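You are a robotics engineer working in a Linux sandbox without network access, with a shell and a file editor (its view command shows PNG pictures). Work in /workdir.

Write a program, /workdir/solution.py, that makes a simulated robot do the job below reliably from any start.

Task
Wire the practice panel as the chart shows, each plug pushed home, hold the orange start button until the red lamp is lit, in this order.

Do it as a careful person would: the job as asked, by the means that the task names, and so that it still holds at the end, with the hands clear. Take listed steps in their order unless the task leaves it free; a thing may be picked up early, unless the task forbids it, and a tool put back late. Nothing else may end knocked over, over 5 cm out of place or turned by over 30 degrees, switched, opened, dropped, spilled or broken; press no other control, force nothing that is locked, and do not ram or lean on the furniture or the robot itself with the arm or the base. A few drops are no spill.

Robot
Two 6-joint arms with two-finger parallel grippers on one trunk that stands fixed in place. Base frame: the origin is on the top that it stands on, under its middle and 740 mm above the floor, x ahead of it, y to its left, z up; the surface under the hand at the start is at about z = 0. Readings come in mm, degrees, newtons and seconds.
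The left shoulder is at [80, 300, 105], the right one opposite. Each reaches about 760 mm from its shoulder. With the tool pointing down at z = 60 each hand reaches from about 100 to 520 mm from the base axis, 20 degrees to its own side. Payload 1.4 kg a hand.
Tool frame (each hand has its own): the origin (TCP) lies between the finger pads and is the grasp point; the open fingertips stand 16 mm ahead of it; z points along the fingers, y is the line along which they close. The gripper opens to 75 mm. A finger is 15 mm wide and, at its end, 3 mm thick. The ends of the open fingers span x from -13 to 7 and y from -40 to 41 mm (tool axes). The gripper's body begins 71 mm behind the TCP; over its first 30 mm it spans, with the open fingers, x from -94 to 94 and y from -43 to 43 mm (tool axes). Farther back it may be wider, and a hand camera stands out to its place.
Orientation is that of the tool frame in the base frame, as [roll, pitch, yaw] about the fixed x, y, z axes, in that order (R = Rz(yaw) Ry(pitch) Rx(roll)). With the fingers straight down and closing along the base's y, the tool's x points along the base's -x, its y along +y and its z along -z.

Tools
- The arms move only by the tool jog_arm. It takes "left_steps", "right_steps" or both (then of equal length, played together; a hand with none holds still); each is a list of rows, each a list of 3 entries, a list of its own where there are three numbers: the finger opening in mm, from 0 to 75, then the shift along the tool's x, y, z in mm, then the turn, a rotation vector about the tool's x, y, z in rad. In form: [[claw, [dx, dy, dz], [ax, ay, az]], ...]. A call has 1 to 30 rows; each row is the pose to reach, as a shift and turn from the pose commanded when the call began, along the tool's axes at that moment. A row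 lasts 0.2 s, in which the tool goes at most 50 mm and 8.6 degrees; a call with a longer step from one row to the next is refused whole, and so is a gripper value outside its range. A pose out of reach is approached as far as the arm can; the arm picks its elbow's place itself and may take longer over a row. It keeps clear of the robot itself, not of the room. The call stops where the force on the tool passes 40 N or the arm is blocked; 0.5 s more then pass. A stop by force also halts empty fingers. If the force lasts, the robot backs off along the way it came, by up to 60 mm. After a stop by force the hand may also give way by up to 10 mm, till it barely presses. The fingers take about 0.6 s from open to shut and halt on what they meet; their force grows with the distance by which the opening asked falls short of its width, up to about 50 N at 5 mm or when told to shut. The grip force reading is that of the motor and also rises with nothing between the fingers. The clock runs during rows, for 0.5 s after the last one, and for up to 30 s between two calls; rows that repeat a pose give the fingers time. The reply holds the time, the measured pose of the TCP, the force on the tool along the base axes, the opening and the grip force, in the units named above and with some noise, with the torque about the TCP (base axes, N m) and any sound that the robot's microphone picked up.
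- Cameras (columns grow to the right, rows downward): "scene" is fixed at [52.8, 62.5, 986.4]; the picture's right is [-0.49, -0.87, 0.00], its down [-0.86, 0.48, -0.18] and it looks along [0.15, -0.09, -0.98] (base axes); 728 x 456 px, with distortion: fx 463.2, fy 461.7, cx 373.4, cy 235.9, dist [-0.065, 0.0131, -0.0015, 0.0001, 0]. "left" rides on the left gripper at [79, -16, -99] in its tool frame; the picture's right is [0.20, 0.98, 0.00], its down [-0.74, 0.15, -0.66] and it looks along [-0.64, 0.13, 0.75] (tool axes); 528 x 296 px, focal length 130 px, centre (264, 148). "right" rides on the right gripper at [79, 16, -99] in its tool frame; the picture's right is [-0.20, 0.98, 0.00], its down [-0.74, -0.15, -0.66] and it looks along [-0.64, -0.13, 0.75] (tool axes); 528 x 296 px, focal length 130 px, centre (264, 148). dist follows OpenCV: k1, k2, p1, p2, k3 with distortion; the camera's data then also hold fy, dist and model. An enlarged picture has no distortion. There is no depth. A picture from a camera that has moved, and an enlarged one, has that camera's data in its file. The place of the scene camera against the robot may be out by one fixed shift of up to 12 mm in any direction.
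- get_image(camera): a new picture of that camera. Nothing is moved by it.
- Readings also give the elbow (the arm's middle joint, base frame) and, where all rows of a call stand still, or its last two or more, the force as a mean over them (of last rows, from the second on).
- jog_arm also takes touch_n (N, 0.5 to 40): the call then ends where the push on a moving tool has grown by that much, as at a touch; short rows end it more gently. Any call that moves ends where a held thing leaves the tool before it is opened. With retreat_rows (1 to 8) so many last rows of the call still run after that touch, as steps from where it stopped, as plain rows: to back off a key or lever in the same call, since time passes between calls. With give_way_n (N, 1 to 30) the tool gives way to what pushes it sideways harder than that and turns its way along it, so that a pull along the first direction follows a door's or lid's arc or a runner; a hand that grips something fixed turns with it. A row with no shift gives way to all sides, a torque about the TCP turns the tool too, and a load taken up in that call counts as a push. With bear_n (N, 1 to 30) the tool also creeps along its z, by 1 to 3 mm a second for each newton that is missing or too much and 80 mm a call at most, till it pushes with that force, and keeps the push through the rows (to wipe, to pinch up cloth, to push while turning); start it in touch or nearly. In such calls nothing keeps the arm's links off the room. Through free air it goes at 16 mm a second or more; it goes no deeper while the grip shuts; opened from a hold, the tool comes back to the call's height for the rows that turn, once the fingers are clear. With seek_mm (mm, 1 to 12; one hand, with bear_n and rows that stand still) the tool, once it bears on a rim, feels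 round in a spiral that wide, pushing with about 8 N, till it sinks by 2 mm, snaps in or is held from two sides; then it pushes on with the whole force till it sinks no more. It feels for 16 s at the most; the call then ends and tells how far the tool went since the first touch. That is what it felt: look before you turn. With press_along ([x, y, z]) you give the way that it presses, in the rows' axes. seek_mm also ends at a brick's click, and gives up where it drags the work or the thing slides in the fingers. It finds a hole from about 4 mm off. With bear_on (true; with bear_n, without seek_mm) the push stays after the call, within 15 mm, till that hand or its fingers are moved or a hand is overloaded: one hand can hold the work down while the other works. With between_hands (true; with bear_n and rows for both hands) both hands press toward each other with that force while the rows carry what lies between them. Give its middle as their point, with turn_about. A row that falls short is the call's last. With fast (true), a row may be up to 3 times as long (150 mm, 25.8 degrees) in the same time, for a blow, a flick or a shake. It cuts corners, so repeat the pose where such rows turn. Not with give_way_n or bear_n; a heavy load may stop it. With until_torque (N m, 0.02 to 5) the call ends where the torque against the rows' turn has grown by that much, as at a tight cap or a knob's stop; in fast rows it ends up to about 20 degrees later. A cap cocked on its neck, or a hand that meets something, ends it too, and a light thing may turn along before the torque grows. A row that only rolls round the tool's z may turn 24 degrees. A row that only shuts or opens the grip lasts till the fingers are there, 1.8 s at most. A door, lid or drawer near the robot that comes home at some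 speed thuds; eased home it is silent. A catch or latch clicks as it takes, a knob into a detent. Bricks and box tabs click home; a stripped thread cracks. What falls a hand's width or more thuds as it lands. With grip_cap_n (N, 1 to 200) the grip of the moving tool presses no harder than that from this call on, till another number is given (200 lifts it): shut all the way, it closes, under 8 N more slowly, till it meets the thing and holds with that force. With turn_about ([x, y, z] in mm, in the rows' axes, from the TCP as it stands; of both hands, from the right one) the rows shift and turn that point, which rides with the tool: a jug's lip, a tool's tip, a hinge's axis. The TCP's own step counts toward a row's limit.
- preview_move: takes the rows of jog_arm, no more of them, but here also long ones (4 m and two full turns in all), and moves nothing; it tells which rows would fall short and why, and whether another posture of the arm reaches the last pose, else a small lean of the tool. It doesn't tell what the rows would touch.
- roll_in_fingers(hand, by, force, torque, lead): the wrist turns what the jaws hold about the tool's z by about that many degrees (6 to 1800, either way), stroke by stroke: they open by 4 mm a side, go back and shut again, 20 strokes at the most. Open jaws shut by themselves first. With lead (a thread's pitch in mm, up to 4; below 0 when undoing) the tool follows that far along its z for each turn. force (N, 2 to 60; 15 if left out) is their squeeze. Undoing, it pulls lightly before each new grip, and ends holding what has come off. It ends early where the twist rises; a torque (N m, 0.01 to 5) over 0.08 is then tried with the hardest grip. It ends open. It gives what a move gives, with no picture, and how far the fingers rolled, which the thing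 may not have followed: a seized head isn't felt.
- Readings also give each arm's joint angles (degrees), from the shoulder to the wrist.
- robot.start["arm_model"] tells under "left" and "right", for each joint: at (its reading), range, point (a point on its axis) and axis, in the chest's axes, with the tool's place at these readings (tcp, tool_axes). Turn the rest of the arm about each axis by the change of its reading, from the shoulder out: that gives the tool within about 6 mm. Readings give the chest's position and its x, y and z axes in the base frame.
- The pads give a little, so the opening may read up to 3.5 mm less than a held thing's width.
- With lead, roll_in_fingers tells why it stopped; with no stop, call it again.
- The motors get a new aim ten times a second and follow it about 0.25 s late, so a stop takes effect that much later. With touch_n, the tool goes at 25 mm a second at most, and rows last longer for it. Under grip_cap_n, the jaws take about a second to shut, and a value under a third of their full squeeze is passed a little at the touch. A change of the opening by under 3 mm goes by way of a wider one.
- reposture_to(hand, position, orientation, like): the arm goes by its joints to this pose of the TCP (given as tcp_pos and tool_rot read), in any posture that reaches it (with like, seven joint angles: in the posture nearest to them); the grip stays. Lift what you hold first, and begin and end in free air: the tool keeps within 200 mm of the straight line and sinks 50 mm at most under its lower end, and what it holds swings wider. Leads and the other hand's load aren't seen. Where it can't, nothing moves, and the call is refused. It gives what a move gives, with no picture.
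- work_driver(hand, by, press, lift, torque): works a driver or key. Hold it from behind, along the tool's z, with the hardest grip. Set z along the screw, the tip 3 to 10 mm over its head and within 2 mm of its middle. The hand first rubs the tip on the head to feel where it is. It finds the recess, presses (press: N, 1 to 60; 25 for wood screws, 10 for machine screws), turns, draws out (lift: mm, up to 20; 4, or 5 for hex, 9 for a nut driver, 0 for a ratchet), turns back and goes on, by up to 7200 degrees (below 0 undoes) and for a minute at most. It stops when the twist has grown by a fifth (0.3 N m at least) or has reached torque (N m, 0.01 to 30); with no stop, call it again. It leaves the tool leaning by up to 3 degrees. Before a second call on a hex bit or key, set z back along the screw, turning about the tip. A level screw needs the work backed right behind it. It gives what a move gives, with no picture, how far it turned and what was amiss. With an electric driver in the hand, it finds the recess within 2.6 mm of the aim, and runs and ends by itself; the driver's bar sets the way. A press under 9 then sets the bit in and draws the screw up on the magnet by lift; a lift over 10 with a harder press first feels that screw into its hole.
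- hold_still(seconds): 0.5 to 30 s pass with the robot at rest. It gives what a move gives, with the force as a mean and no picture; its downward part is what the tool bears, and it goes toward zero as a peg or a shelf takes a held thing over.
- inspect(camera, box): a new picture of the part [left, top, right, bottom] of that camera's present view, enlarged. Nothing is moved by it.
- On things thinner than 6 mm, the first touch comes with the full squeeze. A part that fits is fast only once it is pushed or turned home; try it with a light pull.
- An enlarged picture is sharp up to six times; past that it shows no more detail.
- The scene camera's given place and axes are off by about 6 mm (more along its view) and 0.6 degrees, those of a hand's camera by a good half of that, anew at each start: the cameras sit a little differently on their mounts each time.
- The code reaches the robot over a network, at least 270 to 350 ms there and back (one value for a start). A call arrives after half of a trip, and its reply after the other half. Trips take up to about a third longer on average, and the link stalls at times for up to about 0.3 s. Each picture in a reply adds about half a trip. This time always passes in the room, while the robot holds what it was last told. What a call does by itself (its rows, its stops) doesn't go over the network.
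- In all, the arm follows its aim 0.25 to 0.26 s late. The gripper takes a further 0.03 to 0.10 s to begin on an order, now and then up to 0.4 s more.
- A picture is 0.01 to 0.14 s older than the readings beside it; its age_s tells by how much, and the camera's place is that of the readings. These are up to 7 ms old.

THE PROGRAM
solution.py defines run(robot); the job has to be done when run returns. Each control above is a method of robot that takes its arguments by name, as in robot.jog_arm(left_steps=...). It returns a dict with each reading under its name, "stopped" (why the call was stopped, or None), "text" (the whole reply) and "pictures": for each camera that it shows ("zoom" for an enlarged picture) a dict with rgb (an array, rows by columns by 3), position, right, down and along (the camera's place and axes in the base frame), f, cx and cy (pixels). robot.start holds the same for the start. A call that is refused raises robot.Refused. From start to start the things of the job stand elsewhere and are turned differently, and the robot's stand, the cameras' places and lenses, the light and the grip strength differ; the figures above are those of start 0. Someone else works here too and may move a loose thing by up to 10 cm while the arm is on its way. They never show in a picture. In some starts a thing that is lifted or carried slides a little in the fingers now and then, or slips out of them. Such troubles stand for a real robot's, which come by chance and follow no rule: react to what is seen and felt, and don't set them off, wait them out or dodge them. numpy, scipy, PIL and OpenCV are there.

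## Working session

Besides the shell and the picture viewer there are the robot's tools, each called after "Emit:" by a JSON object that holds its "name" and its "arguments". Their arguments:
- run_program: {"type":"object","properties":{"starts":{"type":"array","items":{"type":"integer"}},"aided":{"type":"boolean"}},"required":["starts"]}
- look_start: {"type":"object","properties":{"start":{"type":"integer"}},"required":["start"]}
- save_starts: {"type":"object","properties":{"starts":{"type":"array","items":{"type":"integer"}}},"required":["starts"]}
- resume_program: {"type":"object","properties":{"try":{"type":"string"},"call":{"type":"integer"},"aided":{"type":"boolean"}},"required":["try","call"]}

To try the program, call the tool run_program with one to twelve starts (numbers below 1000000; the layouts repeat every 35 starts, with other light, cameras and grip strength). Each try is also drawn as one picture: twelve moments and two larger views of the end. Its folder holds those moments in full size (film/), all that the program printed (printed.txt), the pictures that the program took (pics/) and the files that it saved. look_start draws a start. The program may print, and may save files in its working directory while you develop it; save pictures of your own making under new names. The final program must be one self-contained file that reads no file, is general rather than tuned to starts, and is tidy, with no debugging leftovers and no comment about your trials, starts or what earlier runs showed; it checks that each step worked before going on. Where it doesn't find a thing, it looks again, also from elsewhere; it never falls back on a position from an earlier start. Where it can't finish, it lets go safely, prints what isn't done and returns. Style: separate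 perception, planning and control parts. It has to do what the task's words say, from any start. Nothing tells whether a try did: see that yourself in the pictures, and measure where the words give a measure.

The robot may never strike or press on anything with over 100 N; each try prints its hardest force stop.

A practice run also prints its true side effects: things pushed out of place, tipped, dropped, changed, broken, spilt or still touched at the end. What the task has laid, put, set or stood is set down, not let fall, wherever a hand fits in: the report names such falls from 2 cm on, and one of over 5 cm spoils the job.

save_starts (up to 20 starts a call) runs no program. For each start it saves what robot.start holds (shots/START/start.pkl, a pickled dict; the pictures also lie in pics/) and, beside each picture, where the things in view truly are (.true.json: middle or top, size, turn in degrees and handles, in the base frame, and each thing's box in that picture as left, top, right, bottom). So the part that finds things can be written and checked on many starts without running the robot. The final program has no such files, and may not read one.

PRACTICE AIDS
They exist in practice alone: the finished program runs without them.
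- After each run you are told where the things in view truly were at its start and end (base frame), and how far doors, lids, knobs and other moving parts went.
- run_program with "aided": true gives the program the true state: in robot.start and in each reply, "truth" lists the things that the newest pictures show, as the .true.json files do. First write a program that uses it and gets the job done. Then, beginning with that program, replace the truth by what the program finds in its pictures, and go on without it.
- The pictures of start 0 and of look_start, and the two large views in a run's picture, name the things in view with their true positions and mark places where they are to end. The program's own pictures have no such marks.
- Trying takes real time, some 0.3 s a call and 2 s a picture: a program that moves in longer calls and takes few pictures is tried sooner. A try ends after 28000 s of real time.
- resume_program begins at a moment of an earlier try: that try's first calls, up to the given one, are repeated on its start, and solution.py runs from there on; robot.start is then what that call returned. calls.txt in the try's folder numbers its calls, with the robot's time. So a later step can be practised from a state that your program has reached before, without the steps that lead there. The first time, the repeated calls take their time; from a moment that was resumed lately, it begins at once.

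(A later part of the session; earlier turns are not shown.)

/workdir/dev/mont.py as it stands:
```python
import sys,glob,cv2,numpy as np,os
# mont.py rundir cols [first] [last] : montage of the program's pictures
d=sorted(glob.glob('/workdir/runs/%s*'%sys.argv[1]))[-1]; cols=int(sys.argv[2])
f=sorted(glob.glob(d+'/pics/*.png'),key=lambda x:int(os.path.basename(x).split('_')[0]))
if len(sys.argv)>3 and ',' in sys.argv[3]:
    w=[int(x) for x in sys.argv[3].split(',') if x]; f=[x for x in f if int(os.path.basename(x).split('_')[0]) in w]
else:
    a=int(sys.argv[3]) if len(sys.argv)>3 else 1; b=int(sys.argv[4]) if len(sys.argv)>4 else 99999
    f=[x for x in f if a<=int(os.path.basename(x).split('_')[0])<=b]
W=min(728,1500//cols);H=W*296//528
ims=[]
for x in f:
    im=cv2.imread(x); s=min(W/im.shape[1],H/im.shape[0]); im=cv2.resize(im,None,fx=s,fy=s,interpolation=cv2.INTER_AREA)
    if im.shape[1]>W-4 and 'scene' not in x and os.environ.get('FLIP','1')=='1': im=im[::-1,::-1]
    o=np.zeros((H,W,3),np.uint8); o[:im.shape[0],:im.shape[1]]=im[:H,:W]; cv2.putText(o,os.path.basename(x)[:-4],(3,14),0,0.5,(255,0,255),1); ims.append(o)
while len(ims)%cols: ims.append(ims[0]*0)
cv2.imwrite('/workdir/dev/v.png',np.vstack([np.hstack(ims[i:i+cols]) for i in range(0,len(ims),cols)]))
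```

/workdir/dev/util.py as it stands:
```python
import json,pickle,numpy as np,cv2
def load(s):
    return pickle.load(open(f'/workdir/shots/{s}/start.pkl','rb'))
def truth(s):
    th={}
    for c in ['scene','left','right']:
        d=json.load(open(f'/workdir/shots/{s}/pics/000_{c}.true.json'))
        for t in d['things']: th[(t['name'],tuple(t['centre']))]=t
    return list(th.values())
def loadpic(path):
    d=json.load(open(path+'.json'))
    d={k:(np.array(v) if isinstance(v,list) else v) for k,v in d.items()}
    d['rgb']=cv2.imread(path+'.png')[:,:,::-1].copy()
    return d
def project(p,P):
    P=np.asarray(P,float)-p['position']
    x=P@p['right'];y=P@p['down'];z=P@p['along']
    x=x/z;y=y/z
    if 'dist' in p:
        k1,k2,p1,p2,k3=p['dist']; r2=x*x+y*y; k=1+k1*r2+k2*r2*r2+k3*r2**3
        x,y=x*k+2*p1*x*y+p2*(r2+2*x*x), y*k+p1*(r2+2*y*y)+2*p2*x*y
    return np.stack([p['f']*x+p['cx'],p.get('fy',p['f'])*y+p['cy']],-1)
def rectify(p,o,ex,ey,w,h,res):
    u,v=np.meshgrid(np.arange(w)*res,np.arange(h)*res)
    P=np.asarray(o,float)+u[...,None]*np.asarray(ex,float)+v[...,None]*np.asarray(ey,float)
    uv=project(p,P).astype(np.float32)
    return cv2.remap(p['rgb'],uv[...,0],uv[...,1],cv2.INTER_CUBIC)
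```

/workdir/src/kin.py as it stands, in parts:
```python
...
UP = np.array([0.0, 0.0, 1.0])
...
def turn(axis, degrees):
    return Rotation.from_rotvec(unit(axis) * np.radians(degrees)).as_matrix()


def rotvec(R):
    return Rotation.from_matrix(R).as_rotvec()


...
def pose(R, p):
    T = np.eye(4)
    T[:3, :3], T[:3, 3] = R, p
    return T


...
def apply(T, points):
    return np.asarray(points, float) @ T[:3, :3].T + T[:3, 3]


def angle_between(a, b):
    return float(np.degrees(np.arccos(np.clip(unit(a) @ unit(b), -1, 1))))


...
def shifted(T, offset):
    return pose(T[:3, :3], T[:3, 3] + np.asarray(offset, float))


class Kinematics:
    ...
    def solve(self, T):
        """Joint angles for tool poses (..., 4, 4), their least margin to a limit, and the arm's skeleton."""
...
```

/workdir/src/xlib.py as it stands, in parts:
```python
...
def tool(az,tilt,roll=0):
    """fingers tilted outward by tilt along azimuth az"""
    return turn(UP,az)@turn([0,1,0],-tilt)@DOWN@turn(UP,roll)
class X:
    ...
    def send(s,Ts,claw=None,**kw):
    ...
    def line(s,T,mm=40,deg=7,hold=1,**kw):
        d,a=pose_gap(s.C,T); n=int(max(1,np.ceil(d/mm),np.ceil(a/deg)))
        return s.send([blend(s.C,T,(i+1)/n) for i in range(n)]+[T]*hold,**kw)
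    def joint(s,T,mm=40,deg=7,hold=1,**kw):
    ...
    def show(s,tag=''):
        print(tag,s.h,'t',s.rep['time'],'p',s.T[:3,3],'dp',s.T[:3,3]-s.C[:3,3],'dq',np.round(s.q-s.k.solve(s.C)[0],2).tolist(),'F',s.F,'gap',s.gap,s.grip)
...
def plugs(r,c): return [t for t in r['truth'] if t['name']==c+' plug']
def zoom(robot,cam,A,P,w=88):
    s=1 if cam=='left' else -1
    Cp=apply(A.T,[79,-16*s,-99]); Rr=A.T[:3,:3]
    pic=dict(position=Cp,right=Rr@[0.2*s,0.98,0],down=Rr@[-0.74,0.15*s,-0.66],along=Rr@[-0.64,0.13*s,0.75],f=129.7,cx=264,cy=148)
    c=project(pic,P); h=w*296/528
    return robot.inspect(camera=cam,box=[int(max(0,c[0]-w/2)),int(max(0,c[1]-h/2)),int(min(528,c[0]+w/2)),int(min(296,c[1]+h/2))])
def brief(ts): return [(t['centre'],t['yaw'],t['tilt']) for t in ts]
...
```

Emit:
{"name": "resume_program", "arguments": {"try": "007_start34", "call": 27, "aided": true}}

```text
start 34: the program ran to its end; ended at 67 s after 26 calls; force stops 0; side effects: none; picture: runs/009_start34/film.png
truly, at the start (base frame, mm): red lead middle [353.0, 325.0, 3.0]; red plug middle [234.0, 353.0, 6.0], turned -92.0 degrees; red plug middle [233.0, 305.0, 6.0], turned -92.0 degrees; yellow lead middle [268.0, 200.0, 3.0]; yellow plug middle [149.0, 226.0, 6.0], turned -91.0 degrees; yellow plug middle [149.0, 178.0, 6.0], turned -91.0 degrees; green lead middle [286.0, -258.0, 3.0]; green plug middle [195.0, -178.0, 6.0], turned -120.0 degrees; green plug middle [171.0, -220.0, 6.0], turned -120.0 degrees; blue lead middle [476.0, -323.0, 3.0]; blue plug middle [367.0, -263.0, 6.0], turned -101.0 degrees; blue plug middle [361.0, -316.0, 6.0], turned -96.0 degrees; orange start button middle [333.0, -15.0, 62.0], slid to -0.0 (shut 0.0, open 4.0);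 red run lamp middle [333.0, -65.0, 58.0], turned -90.0 degrees; red pointer knob middle [400.0, 445.0, 16.0], turned -90.0 degrees; steel thumb nut middle [315.0, 485.0, 7.0], turned -90.0 degrees
truly, at the end (base frame, mm): red lead middle [373.0, 145.0, 29.0]; red plug middle [295.0, 252.0, 6.0], turned 40.0 degrees; red plug middle [292.0, 53.0, 58.0], turned 169.0 degrees; yellow lead middle [268.0, 199.0, 3.0]; yellow plug middle [149.0, 226.0, 6.0], turned -91.0 degrees; yellow plug middle [149.0, 178.0, 6.0], turned -91.0 degrees; green lead middle [286.0, -258.0, 3.0]; green plug middle [195.0, -178.0, 6.0], turned -120.0 degrees; green plug middle [171.0, -220.0, 6.0], turned -120.0 degrees; blue lead middle [476.0, -323.0, 3.0]; blue plug middle [367.0, -263.0, 6.0], turned -101.0 degrees; blue plug middle [361.0, -316.0, 6.0], turned -96.0 degrees; orange start button middle [333.0, -15.0, 62.0], slid to -0.0 (shut 0.0, open 4.0); red run lamp middle [333.0, -65.0, 58.0], turned -90.0 degrees; orange jog button middle [333.0, 37.0, 62.0], slid to -0.0 (shut 0.0, open 4.0); wiring chart middle [542.0, -72.0, 133.0], turned -89.0 degrees
truly, parts that move: orange start button slides from 0 (shut) to 4 (open) mm: -0 at the start, -0 to -0 on the way, -0 at the end; orange jog button slides from 0 (shut) to 4 (open) mm: -0 at the start, -0 to -0 on the way, -0 at the end
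.0], -119.0, 5)]
4 left t 40.8 p [287.2  86.3  95.1] dp [ 14.  -13.   21.7] dq [-0.0, -0.51, 0.13, -6.73, 0.9, -0.2] F [ 2.  -0.8  0.2] gap 11.0 54.0
   rot [-0.5 -0.6  0.2] [-1.1 -1.4  0.1]
    [([299.0, 85.0, 74.0], -119.0, 5)]
8 left t 43.6 p [285.6  85.5  90.7] dp [ 26.5 -28.5  44.1] dq [0.2, -1.13, -1.6, -9.99, 1.55, 0.3] F [ 4.1 -2.1  5.3] gap 11.0 54.5
   rot [-0.3  0.1  0.3] [-1.2 -2.  -0.3]
    [([299.0, 85.0, 71.0], -119.0, 6)]
11 left t 46.2 p [284.5  86.3  86.6] dp [ 36.9 -40.   60. ] dq [0.2, -1.93, -2.73, -12.25, 1.94, 0.32] F [ 1.  -1.  11.6] gap 11.0 54.3
   rot [-0.1  0.4  0.3] [-0.6 -1.3 -0.1]
    [([299.0, 85.0, 69.0], -118.0, 5)]
14 left t 48.7 p [284.1  87.3  82.1] dp [ 48.8 -52.3  73.6] dq [0.1, -2.64, -3.79, -14.88, 2.32, 0.24] F [-1.5  0.7 13. ] gap 11.0 53.7
   rot [0.1 0.6 0.3] [-0.9 -1.8  0.4]
    [([299.0, 85.0, 68.0], -118.0, 5)]
   ! None ["left hand out of reach, approached as far as the arm can: row 2 (row 2: the arm would meet the robot's body; short by 9.0 mm and 2.0 degrees)"]
17 left t 50.6 p [283.2  86.8  81.7] dp [ 60.9 -66.9  90.1] dq [0.3, -3.83, -5.4, -16.66, 2.81, 0.16] F [ 0.5  0.2 15.5] gap 11.0 53.5
   rot [0.1 0.7 0.1] [-0.6 -2.1 -0.1]
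    [([299.0, 85.0, 68.0], -118.0, 5)]
   ! None ["left hand out of reach, approached as far as the arm can: row 1 (row 1: the arm would meet the robot's body; short by 8.0 mm and 2.0 degrees)"]
20 left t 52.1 p [283.2  86.8  81.7] dp [ 74.1 -81.3 101.6] dq [0.29, -4.52, -6.37, -19.71, 3.3, 0.09] F [-1.2  0.5 15.2] gap 11.0 53.9
   rot [0.1 0.7 0.1] [-0.8 -1.9 -0.3]
    [([299.0, 85.0, 68.0], -118.0, 5)]
   ! None ["left hand out of reach, approached as far as the arm can: row 1 (row 1: the arm would meet the robot's body; short by 7.0 mm and 2.0 degrees)"]
24 left t 53.6 p [283.2  86.8  81.6] dp [  92.3 -101.3  113.8] dq [0.29, -5.37, -7.57, -23.94, 3.95, -0.02] F [-0.1  0.8 14.3] gap 11.0 53.7
   rot [0.1 0.7 0.2] [-0.8 -1.6  0. ]
    [([299.0, 85.0, 68.0], -118.0, 5)]
 left t 59.9 p [302.   70.2 136.8] dp [ 16.3 -16.3  55.1] dq [0.3, -3.78, -0.79, -8.66, 1.45, -0.5] F [-1.   1.9 -0.5] gap 11.0 53.7
    [([317.0, 65.0, 117.0], -119.0, 12)]
 left t 62.1 p [303.   69.  144.4] dp [ 17.3 -17.5  54.7] dq [0.3, -3.21, -0.6, -9.72, 1.45, -0.6] F [ 0.8 -0.1 -1.3] gap 11.0 53.9
    [([318.0, 64.0, 124.0], -119.0, 12)]
 left t 66.2 p [305.   66.7 147.8] dp [ 19.3 -19.8  66.1] dq [0.3, -3.88, -1.89, -9.16, 1.45, -0.6] F [-0.5  1.1  1.4] gap 28.2 0.2
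    [([292.0, 53.0, 58.0], 169.0, 90)]
```

```bash
cd /workdir; head -c 1500 runs/009*/printed.txt
```

```text
    [([298.0, 85.0, 86.0], -120.0, 1)]
 left t 38.1 p [288.3  86.4  98.8] dp [ 2.6 -0.1 10.9] dq [-0.1, -1.42, -0.74, 0.43, 0.45, -0.19] F [-7.2  5.8  8.6] gap 11.0 54.5
    [([299.0, 85.0, 78.0], -119.0, 5)]
4 left t 40.8 p [287.2  86.3  95.1] dp [ 14.  -13.   21.7] dq [-0.0, -0.51, 0.13, -6.73, 0.9, -0.2] F [ 2.  -0.8  0.2] gap 11.0 54.0
   rot [-0.5 -0.6  0.2] [-1.1 -1.4  0.1]
    [([299.0, 85.0, 74.0], -119.0, 5)]
8 left t 43.6 p [285.6  85.5  90.7] dp [ 26.5 -28.5  44.1] dq [0.2, -1.13, -1.6, -9.99, 1.55, 0.3] F [ 4.1 -2.1  5.3] gap 11.0 54.5
   rot [-0.3  0.1  0.3] [-1.2 -2.  -0.3]
    [([299.0, 85.0, 71.0], -119.0, 6)]
11 left t 46.2 p [284.5  86.3  86.6] dp [ 36.9 -40.   60. ] dq [0.2, -1.93, -2.73, -12.25, 1.94, 0.32] F [ 1.  -1.  11.6] gap 11.0 54.3
   rot [-0.1  0.4  0.3] [-0.6 -1.3 -0.1]
    [([299.0, 85.0, 69.0], -118.0, 5)]
14 left t 48.7 p [284.1  87.3  82.1] dp [ 48.8 -52.3  73.6] dq [0.1, -2.64, -3.79, -14.88, 2.32, 0.24] F [-1.5  0.7 13. ] gap 11.0 53.7
   rot [0.1 0.6 0.3] [-0.9 -1.8  0.4]
    [([299.0, 85.0, 68.0], -118.0, 5)]
   ! None ["left hand out of reach, approached as far as the arm can: row 2 (row 2: the arm would meet the robot's body; short by 9.0 mm and 2.0 degrees)"]
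17 left t 50.6 p [283.2  86.8  81.7] dp [ 60.9 -66.9  90.1] dq [0.3, -3.83, -5.4, -16.66, 2.81, 0.16] F [ 0.5  0.2 15.5] gap 11.0 53.5
   rot [0.1 0.7 0.1] [-0.6 -2.1 -0.1]
    [([299.0, 85.0, 68.0], -118.0, 5)]
   ! None ["left hand out of reach, approached as far as the arm can:
```

```bash
cd /workdir
cat > solution.py <<'E'
import sys; sys.path.insert(0,'/workdir/src')
from xlib import *
K=np.array([80,80,80,10,10,10.])
def run(robot):
    L=X(robot,'left'); R=X(robot,'right'); L.claw=0
    S=np.array([298,86,54.])
    def held():
        r=zoom(robot,'left',L,S+[0,0,15],110); p=max(plugs(r,'red'),key=lambda t:t['centre'][2]); print('   ',brief([p])); return np.array(p['centre'])
    c=held()
    T0=L.T.copy()
    along=(T0[:3,:3].T@-UP).tolist()
    L.send([L.C]*5,bear_n=15,seek_mm=4,press_along=along); L.show(); print('   rot',np.degrees(rotvec(L.T[:3,:3]@T0[:3,:3].T)),L.M*10); held()
    zoom(robot,'right',R,S+[0,0,15],88)
    L.send([L.C]*20,bear_n=28,press_along=along,give_way_n=2); L.show(); print('   rot',np.degrees(rotvec(L.T[:3,:3]@T0[:3,:3].T)),L.M*10); held()
    zoom(robot,'right',R,S+[0,0,15],88)
    L.send([L.C]*4,claw=28); L.show(); held()
    zoom(robot,'right',R,S+[0,0,15],88)
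E
```

```text
(no output)
```

Emit:
{"name": "resume_program", "arguments": {"try": "007_start34", "call": 27, "aided": true}}

```text
start 34: the program ran to its end; ended at 50 s after 10 calls; force stops 0; side effects: none; picture: runs/010_start34/film.png
truly, at the start (base frame, mm): red lead middle [353.0, 325.0, 3.0]; red plug middle [234.0, 353.0, 6.0], turned -92.0 degrees; red plug middle [233.0, 305.0, 6.0], turned -92.0 degrees; yellow lead middle [268.0, 200.0, 3.0]; yellow plug middle [149.0, 226.0, 6.0], turned -91.0 degrees; yellow plug middle [149.0, 178.0, 6.0], turned -91.0 degrees; green lead middle [286.0, -258.0, 3.0]; green plug middle [195.0, -178.0, 6.0], turned -120.0 degrees; green plug middle [171.0, -220.0, 6.0], turned -120.0 degrees; blue lead middle [476.0, -323.0, 3.0]; blue plug middle [367.0, -263.0, 6.0], turned -101.0 degrees; blue plug middle [361.0, -316.0, 6.0], turned -96.0 degrees; orange start button middle [333.0, -15.0, 62.0], slid to -0.0 (shut 0.0, open 4.0); red run lamp middle [333.0, -65.0, 58.0], turned -90.0 degrees; red pointer knob middle [400.0, 445.0, 16.0], turned -90.0 degrees; steel thumb nut middle [315.0, 485.0, 7.0], turned -90.0 degrees
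truly, at the end (base frame, mm): red lead middle [367.0, 127.0, 53.0]; red plug middle [292.0, 248.0, 6.0], turned -141.0 degrees; red plug middle [297.0, 86.0, 63.0], turned -118.0 degrees; yellow lead middle [268.0, 199.0, 3.0]; yellow plug middle [149.0, 226.0, 6.0], turned -91.0 degrees; yellow plug middle [149.0, 178.0, 6.0], turned -91.0 degrees; green lead middle [286.0, -258.0, 3.0]; green plug middle [195.0, -178.0, 6.0], turned -120.0 degrees; green plug middle [171.0, -220.0, 6.0], turned -120.0 degrees; blue lead middle [476.0, -323.0, 3.0]; blue plug middle [367.0, -263.0, 6.0], turned -101.0 degrees; blue plug middle [361.0, -316.0, 6.0], turned -96.0 degrees; orange start button middle [333.0, -15.0, 62.0], slid to -0.0 (shut 0.0, open 4.0); red run lamp middle [333.0, -65.0, 58.0], turned -90.0 degrees; orange jog button middle [333.0, 37.0, 62.0], slid to -0.0 (shut 0.0, open 4.0); wiring chart middle [542.0, -72.0, 133.0], turned -89.0 degrees
truly, parts that move: orange start button slides from 0 (shut) to 4 (open) mm: -0 at the start, -0 to -0 on the way, -0 at the end; orange jog button slides from 0 (shut) to 4 (open) mm: -0 at the start, -0 to -0 on the way, -0 at the end
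    [([298.0, 85.0, 86.0], -120.0, 1)]
   ! stopped in row 5 (left hand): it sank and bears again, or is held from two sides; the commanded pose is now the measured one ['the left tool went since the first touch: [-0.3, 0.3, -11.3]', 'stopped in row 5 (left hand): it sank and bears again, or is held from two sides; the commanded pose is now the measured one']
 left t 39.6 p [285.2  87.3  88.5] dp [0. 0. 0.] dq [-0.11, -0.1, 0.02, -0.03, -0.1, -0.02] F [-0.9  0.  -0.6] gap 11.0 53.8
   rot [-1.  -1.4  0.5] [ 0.2 -0.5  0. ]
    [([298.0, 86.0, 67.0], -119.0, 2)]
   ! None ['heard: snap']
 left t 45.5 p [281.6  87.2  75.1] dp [ -3.6  -0.1 -13.4] dq [4.19, 1.5, 15.12, -29.63, 7.1, 0.28] F [ 0.5  1.5 11.1] gap 11.1 54.3
   rot [-10.1 -11.2   3. ] [ 2.  -2.3  0.1]
    [([298.0, 87.0, 63.0], -118.0, 3)]
 left t 48.4 p [277.4  89.   65.7] dp [ -7.8   1.7 -22.8] dq [4.29, 1.6, 15.12, -27.23, 6.4, 0.38] F [ 1.8  0.5 13.9] gap 28.1 0.0
    [([297.0, 86.0, 63.0], -118.0, 1)]
```

```bash
cd /workdir; python3 dev/mont.py 010 3 $(ls runs/010_start34/pics | grep png | cut -d_ -f1 | sed 's/^0*//' | tail -6 | tr '\n' ',')
```

```text
(no output)
```

View /workdir/dev/v.png

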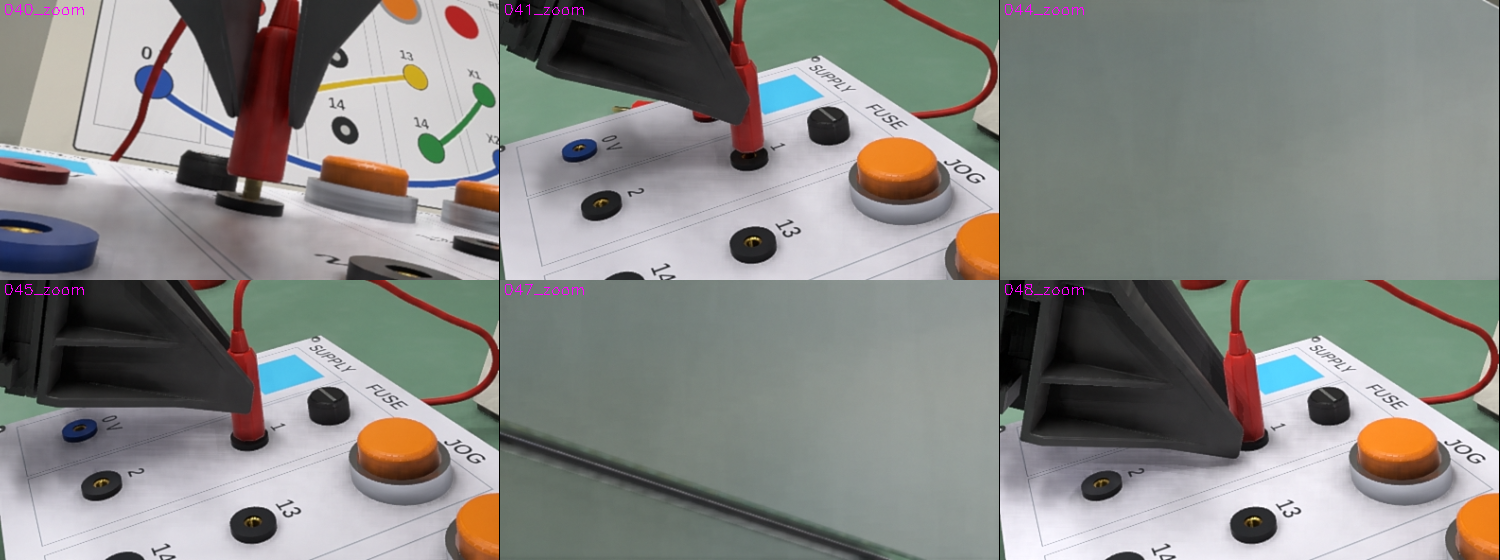

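```bash
cd /workdir; cat > solution.py <<'E'
import sys; sys.path.insert(0,'/workdir/src')
from xlib import *
K=np.array([80,80,80,10,10,10.])
def run(robot):
    L=X(robot,'left'); R=X(robot,'right'); L.claw=0
    S=np.array([298,86,54.])
    def held():
        r=zoom(robot,'left',L,S+[0,0,15],110); p=max(plugs(r,'red'),key=lambda t:t['centre'][2]); print('   ',brief([p])); return np.array(p['centre'])
    T0=L.T.copy()
    along=(T0[:3,:3].T@-UP).tolist()
    for off,F in [([2,0],10),([-2,0],10),([0,2],10),([0,-2],10),([3,3],10),([-4,2],10),([-3,-3],10),([0,0],26)]:
        L.line(shifted(T0,off+[0]),hold=3)
        L.line(shifted(L.C,T0[:3,3]+(off+[0])-L.T[:3,3]),hold=3)
        print('OFF',off); held(); t=L.rep['time']
        L.send([L.C]*5,bear_n=F,seek_mm=4,press_along=along); print('   dt %.1f rot'%(L.rep['time']-t),np.degrees(rotvec(L.T[:3,:3]@T0[:3,:3].T)),L.F,L.T[:3,3]); held()
        if F<20: L.line(shifted(L.T,[0,0,T0[2,3]-L.T[2,3]+3]),mm=8)
    zoom(robot,'right',R,S+[0,0,15],88)
E
```

```text
(no output)
```

Emit:
{"name": "resume_program", "arguments": {"try": "007_start34", "call": 27, "aided": true}}

```text
start 34: the program ran to its end; ended at 219 s after 48 calls; force stops 1, the hardest at 45 N; side effects: panel red lead b is still touched; picture: runs/011_start34/film.png
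truly, at the start (base frame, mm): red lead middle [353.0, 325.0, 3.0]; red plug middle [234.0, 353.0, 6.0], turned -92.0 degrees; red plug middle [233.0, 305.0, 6.0], turned -92.0 degrees; yellow lead middle [268.0, 200.0, 3.0]; yellow plug middle [149.0, 226.0, 6.0], turned -91.0 degrees; yellow plug middle [149.0, 178.0, 6.0], turned -91.0 degrees; green lead middle [286.0, -258.0, 3.0]; green plug middle [195.0, -178.0, 6.0], turned -120.0 degrees; green plug middle [171.0, -220.0, 6.0], turned -120.0 degrees; blue lead middle [476.0, -323.0, 3.0]; blue plug middle [367.0, -263.0, 6.0], turned -101.0 degrees; blue plug middle [361.0, -316.0, 6.0], turned -96.0 degrees; orange start button middle [333.0, -15.0, 62.0], slid to -0.0 (shut 0.0, open 4.0); red run lamp middle [333.0, -65.0, 58.0], turned -90.0 degrees; red pointer knob middle [400.0, 445.0, 16.0], turned -90.0 degrees; steel thumb nut middle [315.0, 485.0, 7.0], turned -90.0 degrees
truly, at the end (base frame, mm): red lead middle [367.0, 127.0, 52.0]; red plug middle [293.0, 249.0, 7.0], turned -139.0 degrees; red plug middle [297.0, 86.0, 63.0], turned -117.0 degrees; yellow lead middle [268.0, 199.0, 3.0]; yellow plug middle [149.0, 226.0, 6.0], turned -91.0 degrees; yellow plug middle [149.0, 178.0, 6.0], turned -91.0 degrees; green lead middle [286.0, -258.0, 3.0]; green plug middle [195.0, -178.0, 6.0], turned -120.0 degrees; green plug middle [171.0, -220.0, 6.0], turned -120.0 degrees; blue lead middle [476.0, -323.0, 3.0]; blue plug middle [367.0, -263.0, 6.0], turned -101.0 degrees; blue plug middle [361.0, -316.0, 6.0], turned -96.0 degrees; orange start button middle [333.0, -15.0, 62.0], slid to -0.0 (shut 0.0, open 4.0); red run lamp middle [333.0, -65.0, 58.0], turned -90.0 degrees; orange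 jog button middle [333.0, 37.0, 62.0], slid to -0.0 (shut 0.0, open 4.0); wiring chart middle [542.0, -72.0, 133.0], turned -89.0 degrees
truly, parts that move: orange start button slides from 0 (shut) to 4 (open) mm: -0 at the start, -0 to -0 on the way, -0 at the end; orange jog button slides from 0 (shut) to 4 (open) mm: -0 at the start, -0 to -0 on the way, -0 at the end
F [0, -2]
    [([298.0, 77.0, 78.0], -118.0, 10)]
   ! None ['the left tool went since the first touch: [0.5, 0.8, 0.3]']
   dt 17.4 rot [-6.9 -5.4  0.1] [-0.4 -2.2  9.9] [280.5  82.4  92.4]
    [([298.0, 77.0, 78.0], -119.0, 9)]
OFF [3, 3]
    [([299.0, 81.0, 78.0], -120.0, 10)]
   ! None ['the left tool went since the first touch: [1.9, 0.0, -0.1]']
   dt 17.6 rot [-8.5 -6.2 -0.8] [ 5.6 -3.3  8.1] [282.7  86.   93.2]
    [([301.0, 81.0, 78.0], -120.0, 11)]
   ! None ['left hand out of reach, approached as far as the arm can: row 4 (row 4: joint 3 at its end (1 is at the shoulder); short by 4.0 mm and 1.0 degrees)']
   ! stopped in row 4 (left hand): the arm was blocked; the commanded pose is now the measured one ['stops so far: 1', 'stopped in row 4 (left hand): the arm was blocked; the commanded pose is now the measured one']
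OFF [-4, 2]
    [([293.0, 80.0, 78.0], -118.0, 10)]
   ! None ['left hand out of reach, approached as far as the arm can: row 5 (row 5: joint 3 at its end (1 is at the shoulder); short by 0.0 mm and 0.0 degrees)', 'the left tool went since the first touch: [1.5, -4.6, -5.0]', 'stops so far: 1']
   dt 19.3 rot [-20.7 -13.9   2.4] [-1.1  0.   9.1] [284.4  70.3  85.9]
    [([304.0, 63.0, 76.0], -119.0, 25)]
   ! None ['left hand out of reach, approached as far as the arm can: row 1 (row 1: joint 3 at its end (1 is at the shoulder); short by 6.0 mm and 7.0 degrees)', 'stops so far: 1']
   ! None ['stops so far: 1']
   ! None ['stops so far: 1']
OFF [-3, -3]
    [([297.0, 78.0, 78.0], -121.0, 1)]
   ! None ['the left tool went since the first touch: [2.1, 2.7, -0.6]', 'stops so far: 1']
   dt 17.9 rot [-2.1 -1.1 -7.8] [-1.5 -2.6  8.8] [284.6  86.3  93.1]
    [([298.0, 79.0, 78.0], -127.0, 3)]
   ! stopped in row 5 (left hand): the force on the tool passed its limit at 45 N (the readings are from after the stop); the commanded pose is now the measured one ['stops so far: 2, the hardest at 45 N', 'stopped in row 5 (left hand): the force on the tool passed its limit at 45 N (the readings are from after the stop); the commanded pose is now the measured one']
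   ! None ['stops so far: 2, the hardest at 45 N']
   ! None ['stops so far: 2, the hardest at 45 N']
OFF [0, 0]
    [([296.0, 86.0, 80.0], -119.0, 3)]
   ! None ['the left tool went since the first touch: [-0.6, 0.7, -7.5]', 'heard: snap', 'stops so far: 2, the hardest at 45 N']
   dt 11.3 rot [-3.  -4.2  1.5] [ 3.1 -0.8  7.4] [281.6  86.2  81. ]
    [([297.0, 86.0, 63.0], -117.0, 0)]
```

```bash
cd /workdir; sed 's/stopped in row . (left hand)://g; s/; the commanded pose is now the measured one//g' runs/011*/printed.txt | cut -c1-170
```

```text
OFF [2, 0]
    [([298.0, 85.0, 83.0], -120.0, 2)]
   ! None ['the left tool went since the first touch: [-1.8, -0.5, -3.9]']
   dt 19.8 rot [-12.4  -9.9   2.3] [ 4.5 -0.8  6.9] [289.1  75.5  92.5]
    [([309.0, 72.0, 77.0], -118.0, 15)]
   ! None ['left hand out of reach, approached as far as the arm can: row 3 (row 3: joint 3 at its end (1 is at the shoulder); short by 2.0 mm and 6.0 degrees)']
OFF [-2, 0]
    [([293.0, 80.0, 78.0], -119.0, 9)]
   ! None ['the left tool went since the first touch: [0.5, 0.5, -1.2]']
   dt 18.0 rot [-9.9 -7.   0.4] [ 1.9 -1.6  9.6] [275.1  84.8  91.8]
    [([294.0, 80.0, 77.0], -119.0, 12)]
   ! None ['left hand out of reach, approached as far as the arm can: row 3 (row 3: joint 3 at its end (1 is at the shoulder); short by 6.0 mm and 4.0 degrees)']
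OFF [0, 2]
    [([298.0, 80.0, 78.0], -120.0, 8)]
   ! None ['the left tool went since the first touch: [2.8, 0.2, -0.4]']
   dt 17.6 rot [-7.8 -5.9  0.2] [ 4.  -2.9  8.6] [282.7  84.7  93.7]
    [([301.0, 80.0, 78.0], -119.0, 10)]
OFF [0, -2]
    [([298.0, 77.0, 78.0], -118.0, 10)]
   ! None ['the left tool went since the first touch: [0.5, 0.8, 0.3]']
   dt 17.4 rot [-6.9 -5.4  0.1] [-0.4 -2.2  9.9] [280.5  82.4  92.4]
    [([298.0, 77.0, 78.0], -119.0, 9)]
OFF [3, 3]
    [([299.0, 81.0, 78.0], -120.0, 10)]
   ! None ['the left tool went since the first touch: [1.9, 0.0, -0.1]']
   dt 17.6 rot [-8.5 -6.2 -0.8] [ 5.6 -3.3  8.1] [282.7  86.   93.2]
    [([301.0, 81.0, 78.0], -120.0, 11)]
   ! None ['left hand out of reach, approached as far as the arm can: row 4 (row 4: joint 3 at its end (1 is at the shoulder); short by 4.0 mm and 1.0 degrees)']
   !  the arm was blocked ['stops so far: 1', ' the arm was blocked']
OFF [-4, 2]
    [([293.0, 80.0, 78.0], -118.0, 10)]
   ! None ['left hand out of reach, approached as far as the arm can: row 5 (row 5: joint 3 at its end (1 is at the shoulder); short by 0.0 mm and 0.0 degrees)', 'the lef
   dt 19.3 rot [-20.7 -13.9   2.4] [-1.1  0.   9.1] [284.4  70.3  85.9]
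    [([304.0, 63.0, 76.0], -119.0, 25)]
   ! None ['left hand out of reach, approached as far as the arm can: row 1 (row 1: joint 3 at its end (1 is at the shoulder); short by 6.0 mm and 7.0 degrees)', 'stops s
   ! None ['stops so far: 1']
   ! None ['stops so far: 1']
OFF [-3, -3]
    [([297.0, 78.0, 78.0], -121.0, 1)]
   ! None ['the left tool went since the first touch: [2.1, 2.7, -0.6]', 'stops so far: 1']
   dt 17.9 rot [-2.1 -1.1 -7.8] [-1.5 -2.6  8.8] [284.6  86.3  93.1]
    [([298.0, 79.0, 78.0], -127.0, 3)]
   !  the force on the tool passed its limit at 45 N (the readings are from after the stop) ['stops so far: 2, the hardest at 45 N', ' the force on the tool passed its li
   ! None ['stops so far: 2, the hardest at 45 N']
   ! None ['stops so far: 2, the hardest at 45 N']
OFF [0, 0]
    [([296.0, 86.0, 80.0], -119.0, 3)]
   ! None ['the left tool went since the first touch: [-0.6, 0.7, -7.5]', 'heard: snap', 'stops so far: 2, the hardest at 45 N']
   dt 11.3 rot [-3.  -4.2  1.5] [ 3.1 -0.8  7.4] [281.6  86.2  81. ]
    [([297.0, 86.0, 63.0], -117.0, 0)]
```

```bash
cd /workdir
cat > solution.py <<'E'
import sys,os; sys.path.insert(0,'/workdir/src')
from xlib import *
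def run(robot):
    A={h:X(robot,h) for h in ['left','right']}
    b=[t for t in robot.start['truth'] if t['name']=='orange start button'][0]['centre']
    c=np.array([b[0]-48,b[1]+25,52.])
    rng=np.random.default_rng(1); rec=[]
    for h,s in [('left',1),('right',-1)]:
        a=A[h]; park=pose(tool(20*s,40),[300,380*s,240])
        a.joint(pose(tool(0,30),[360,300*s,200]),claw=20)
        n=0
        while n<14:
            P=np.array([rng.uniform(150,330),c[1]+s*rng.uniform(-20,260),rng.uniform(130,200)])
            T=pose(tool(rng.uniform(-180,180),rng.uniform(0,65),0)@turn(UP,rng.uniform(-180,180) if n%2 else 0),P)
            q,m,sk=a.k.solve(T)
            if m<6 or sk[2:,0].max()>400 or sk[3,0]<120: continue
            cam=apply(T,[79,-16*s,-99]); v=T[:3,:3].T@(c-cam)
            if cam[2]<150 or cam[0]<110 or apply(T,[-94,0,-54])[2]<130 or angle_between(v,[-0.25,0.05*s,0.95])>35: continue
            a.joint(T,hold=3); n+=1
            p=robot.get_image(camera=h)['pictures'][h]
            rec.append(dict(h=h,q=a.q,T=a.T,C=a.C,pic=p))
        a.joint(park)
    pickle.dump(dict(rec=rec,c=c,start=robot.start),open('cal.pkl','wb'))
E
```

```text
(no output)
```

Emit:
{"name": "run_program", "arguments": {"starts": [8,15,33], "aided": true}}

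```text
start 8: the program ran to its end; ended at 143 s after 64 calls; force stops 0; side effects: none; picture: runs/012_start8/film.png
truly, at the start (base frame, mm): red lead middle [393.0, 377.0, 3.0]; red plug middle [272.0, 378.0, 6.0], turned -79.0 degrees; red plug middle [281.0, 331.0, 6.0], turned -79.0 degrees; yellow lead middle [410.0, 294.0, 3.0]; yellow plug middle [292.0, 269.0, 6.0], turned -67.0 degrees; yellow plug middle [310.0, 225.0, 6.0], turned -67.0 degrees; green lead middle [415.0, -205.0, 3.0]; green plug middle [305.0, -186.0, 6.0], turned -90.0 degrees; green plug middle [305.0, -234.0, 6.0], turned -90.0 degrees; blue lead middle [321.0, -269.0, 3.0]; blue plug middle [206.0, -223.0, 6.0], turned -95.0 degrees; blue plug middle [202.0, -271.0, 6.0], turned -95.0 degrees; orange start button middle [333.0, -15.0, 62.0], slid to -0.0 (shut 0.0, open 4.0); red run lamp middle [333.0, -65.0, 58.0], turned -90.0 degrees; red pointer knob middle [400.0, 445.0, 16.0], turned -90.0 degrees; steel thumb nut middle [315.0, 485.0, 7.0], turned -90.0 degrees
truly, at the end (base frame, mm): red lead middle [393.0, 377.0, 3.0]; red plug middle [272.0, 378.0, 6.0], turned -79.0 degrees; red plug middle [281.0, 331.0, 6.0], turned -79.0 degrees; yellow lead middle [410.0, 294.0, 3.0]; yellow plug middle [292.0, 269.0, 6.0], turned -67.0 degrees; yellow plug middle [310.0, 225.0, 6.0], turned -67.0 degrees; green lead middle [415.0, -205.0, 3.0]; green plug middle [305.0, -186.0, 6.0], turned -90.0 degrees; green plug middle [305.0, -234.0, 6.0], turned -90.0 degrees; blue lead middle [321.0, -269.0, 3.0]; blue plug middle [206.0, -223.0, 6.0], turned -95.0 degrees; blue plug middle [202.0, -271.0, 6.0], turned -95.0 degrees; orange start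 button middle [333.0, -15.0, 62.0], slid to -0.0 (shut 0.0, open 4.0); red run lamp middle [333.0, -65.0, 58.0], turned -90.0 degrees; steel thumb nut middle [315.0, 485.0, 7.0], turned -90.0 degrees; red pointer knob middle [400.0, 445.0, 16.0], turned -90.0 degrees
truly, parts that move: orange start button slides from 0 (shut) to 4 (open) mm: -0 at the start, -0 to -0 on the way, -0 at the end; orange jog button slides from 0 (shut) to 4 (open) mm: -0 at the start, -0 to -0 on the way, -0 at the end

start 15: the program ran to its end; ended at 146 s after 64 calls; force stops 0; side effects: none; picture: runs/012_start15/film.png
truly, at the start (base frame, mm): red lead middle [402.0, 399.0, 3.0]; red plug middle [279.0, 385.0, 6.0], turned -68.0 degrees; red plug middle [297.0, 340.0, 6.0], turned -68.0 degrees; yellow lead middle [337.0, 190.0, 3.0]; yellow plug middle [233.0, 243.0, 6.0], turned -113.0 degrees; yellow plug middle [214.0, 199.0, 6.0], turned -113.0 degrees; green lead middle [231.0, -262.0, 3.0]; green plug middle [155.0, -167.0, 6.0], turned -130.0 degrees; green plug middle [124.0, -203.0, 6.0], turned -130.0 degrees; blue lead middle [308.0, -320.0, 4.0]; blue plug middle [184.0, -304.0, 6.0], turned -91.0 degrees; blue plug middle [195.0, -351.0, 6.0], turned -86.0 degrees; orange start button middle [333.0, -15.0, 62.0], slid to -0.0 (shut 0.0, open 4.0); red run lamp middle [333.0, -65.0, 58.0], turned -90.0 degrees; red pointer knob middle [400.0, 445.0, 16.0], turned -90.0 degrees; steel thumb nut middle [315.0, 485.0, 7.0], turned -90.0 degrees
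truly, at the end (base frame, mm): red lead middle [402.0, 399.0, 3.0]; red plug middle [279.0, 385.0, 6.0], turned -68.0 degrees; red plug middle [297.0, 340.0, 6.0], turned -68.0 degrees; yellow lead middle [337.0, 190.0, 3.0]; yellow plug middle [233.0, 243.0, 6.0], turned -113.0 degrees; yellow plug middle [214.0, 199.0, 6.0], turned -113.0 degrees; green lead middle [231.0, -262.0, 3.0]; green plug middle [155.0, -167.0, 6.0], turned -130.0 degrees; green plug middle [124.0, -203.0, 6.0], turned -130.0 degrees; blue lead middle [308.0, -320.0, 4.0]; blue plug middle [184.0, -304.0, 6.0], turned -91.0 degrees; blue plug middle [195.0, -351.0, 6.0], turned -86.0 degrees; orange start button middle [333.0, -15.0, 62.0], slid to -0.0 (shut 0.0, open 4.0); red run lamp middle [333.0, -65.0, 58.0], turned -90.0 degrees; steel thumb nut middle [315.0, 485.0, 7.0], turned -90.0 degrees; red pointer knob middle [400.0, 445.0, 16.0], turned -90.0 degrees
truly, parts that move: orange start button slides from 0 (shut) to 4 (open) mm: -0 at the start, -0 to -0 on the way, -0 at the end; orange jog button slides from 0 (shut) to 4 (open) mm: -0 at the start, -0 to -0 on the way, -0 at the end

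start 33: the program ran to its end; ended at 143 s after 64 calls; force stops 0; side effects: none; picture: runs/012_start33/film.png
truly, at the start (base frame, mm): red lead middle [430.0, 343.0, 3.0]; red plug middle [312.0, 371.0, 6.0], turned -92.0 degrees; red plug middle [310.0, 323.0, 6.0], turned -92.0 degrees; yellow lead middle [357.0, 197.0, 3.0]; yellow plug middle [260.0, 269.0, 6.0], turned -115.0 degrees; yellow plug middle [239.0, 226.0, 6.0], turned -115.0 degrees; green lead middle [395.0, -167.0, 3.0]; green plug middle [275.0, -185.0, 6.0], turned -70.0 degrees; green plug middle [292.0, -230.0, 6.0], turned -70.0 degrees; blue lead middle [288.0, -250.0, 3.0]; blue plug middle [179.0, -193.0, 6.0], turned -83.0 degrees; blue plug middle [184.0, -241.0, 6.0], turned -83.0 degrees; orange start button middle [333.0, -15.0, 62.0], slid to -0.0 (shut 0.0, open 4.0); red run lamp middle [333.0, -65.0, 58.0], turned -90.0 degrees; red pointer knob middle [400.0, 445.0, 16.0], turned -90.0 degrees; steel thumb nut middle [315.0, 485.0, 7.0], turned -90.0 degrees
truly, at the end (base frame, mm): red lead middle [430.0, 343.0, 3.0]; red plug middle [312.0, 371.0, 6.0], turned -92.0 degrees; red plug middle [310.0, 323.0, 6.0], turned -92.0 degrees; yellow lead middle [357.0, 197.0, 3.0]; yellow plug middle [260.0, 269.0, 6.0], turned -115.0 degrees; yellow plug middle [239.0, 226.0, 6.0], turned -115.0 degrees; green lead middle [395.0, -167.0, 3.0]; green plug middle [275.0, -185.0, 6.0], turned -70.0 degrees; green plug middle [292.0, -230.0, 6.0], turned -70.0 degrees; blue lead middle [288.0, -250.0, 3.0]; blue plug middle [179.0, -193.0, 6.0], turned -83.0 degrees; blue plug middle [184.0, -241.0, 6.0], turned -83.0 degrees; orange start button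 middle [333.0, -15.0, 62.0], slid to -0.0 (shut 0.0, open 4.0); red run lamp middle [333.0, -65.0, 58.0], turned -90.0 degrees; steel thumb nut middle [315.0, 485.0, 7.0], turned -90.0 degrees; red pointer knob middle [400.0, 445.0, 16.0], turned -90.0 degrees
truly, parts that move: orange start button slides from 0 (shut) to 4 (open) mm: -0 at the start, -0 to -0 on the way, -0 at the end; orange jog button slides from 0 (shut) to 4 (open) mm: -0 at the start, -0 to -0 on the way, -0 at the end
```

```bash
cd /workdir; ls -la --time-style=full-iso runs/01[234]*/cal.pkl; python3 dev/mont.py 012 4 1 45
```

```text
-rw-r--r-- 1 agent agent 15090999 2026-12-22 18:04:56.419327665 +0000 runs/012_start15/cal.pkl
-rw-r--r-- 1 agent agent 15091001 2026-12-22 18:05:00.567327478 +0000 runs/012_start33/cal.pkl
-rw-r--r-- 1 agent agent 15090998 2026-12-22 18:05:02.983327370 +0000 runs/012_start8/cal.pkl
```

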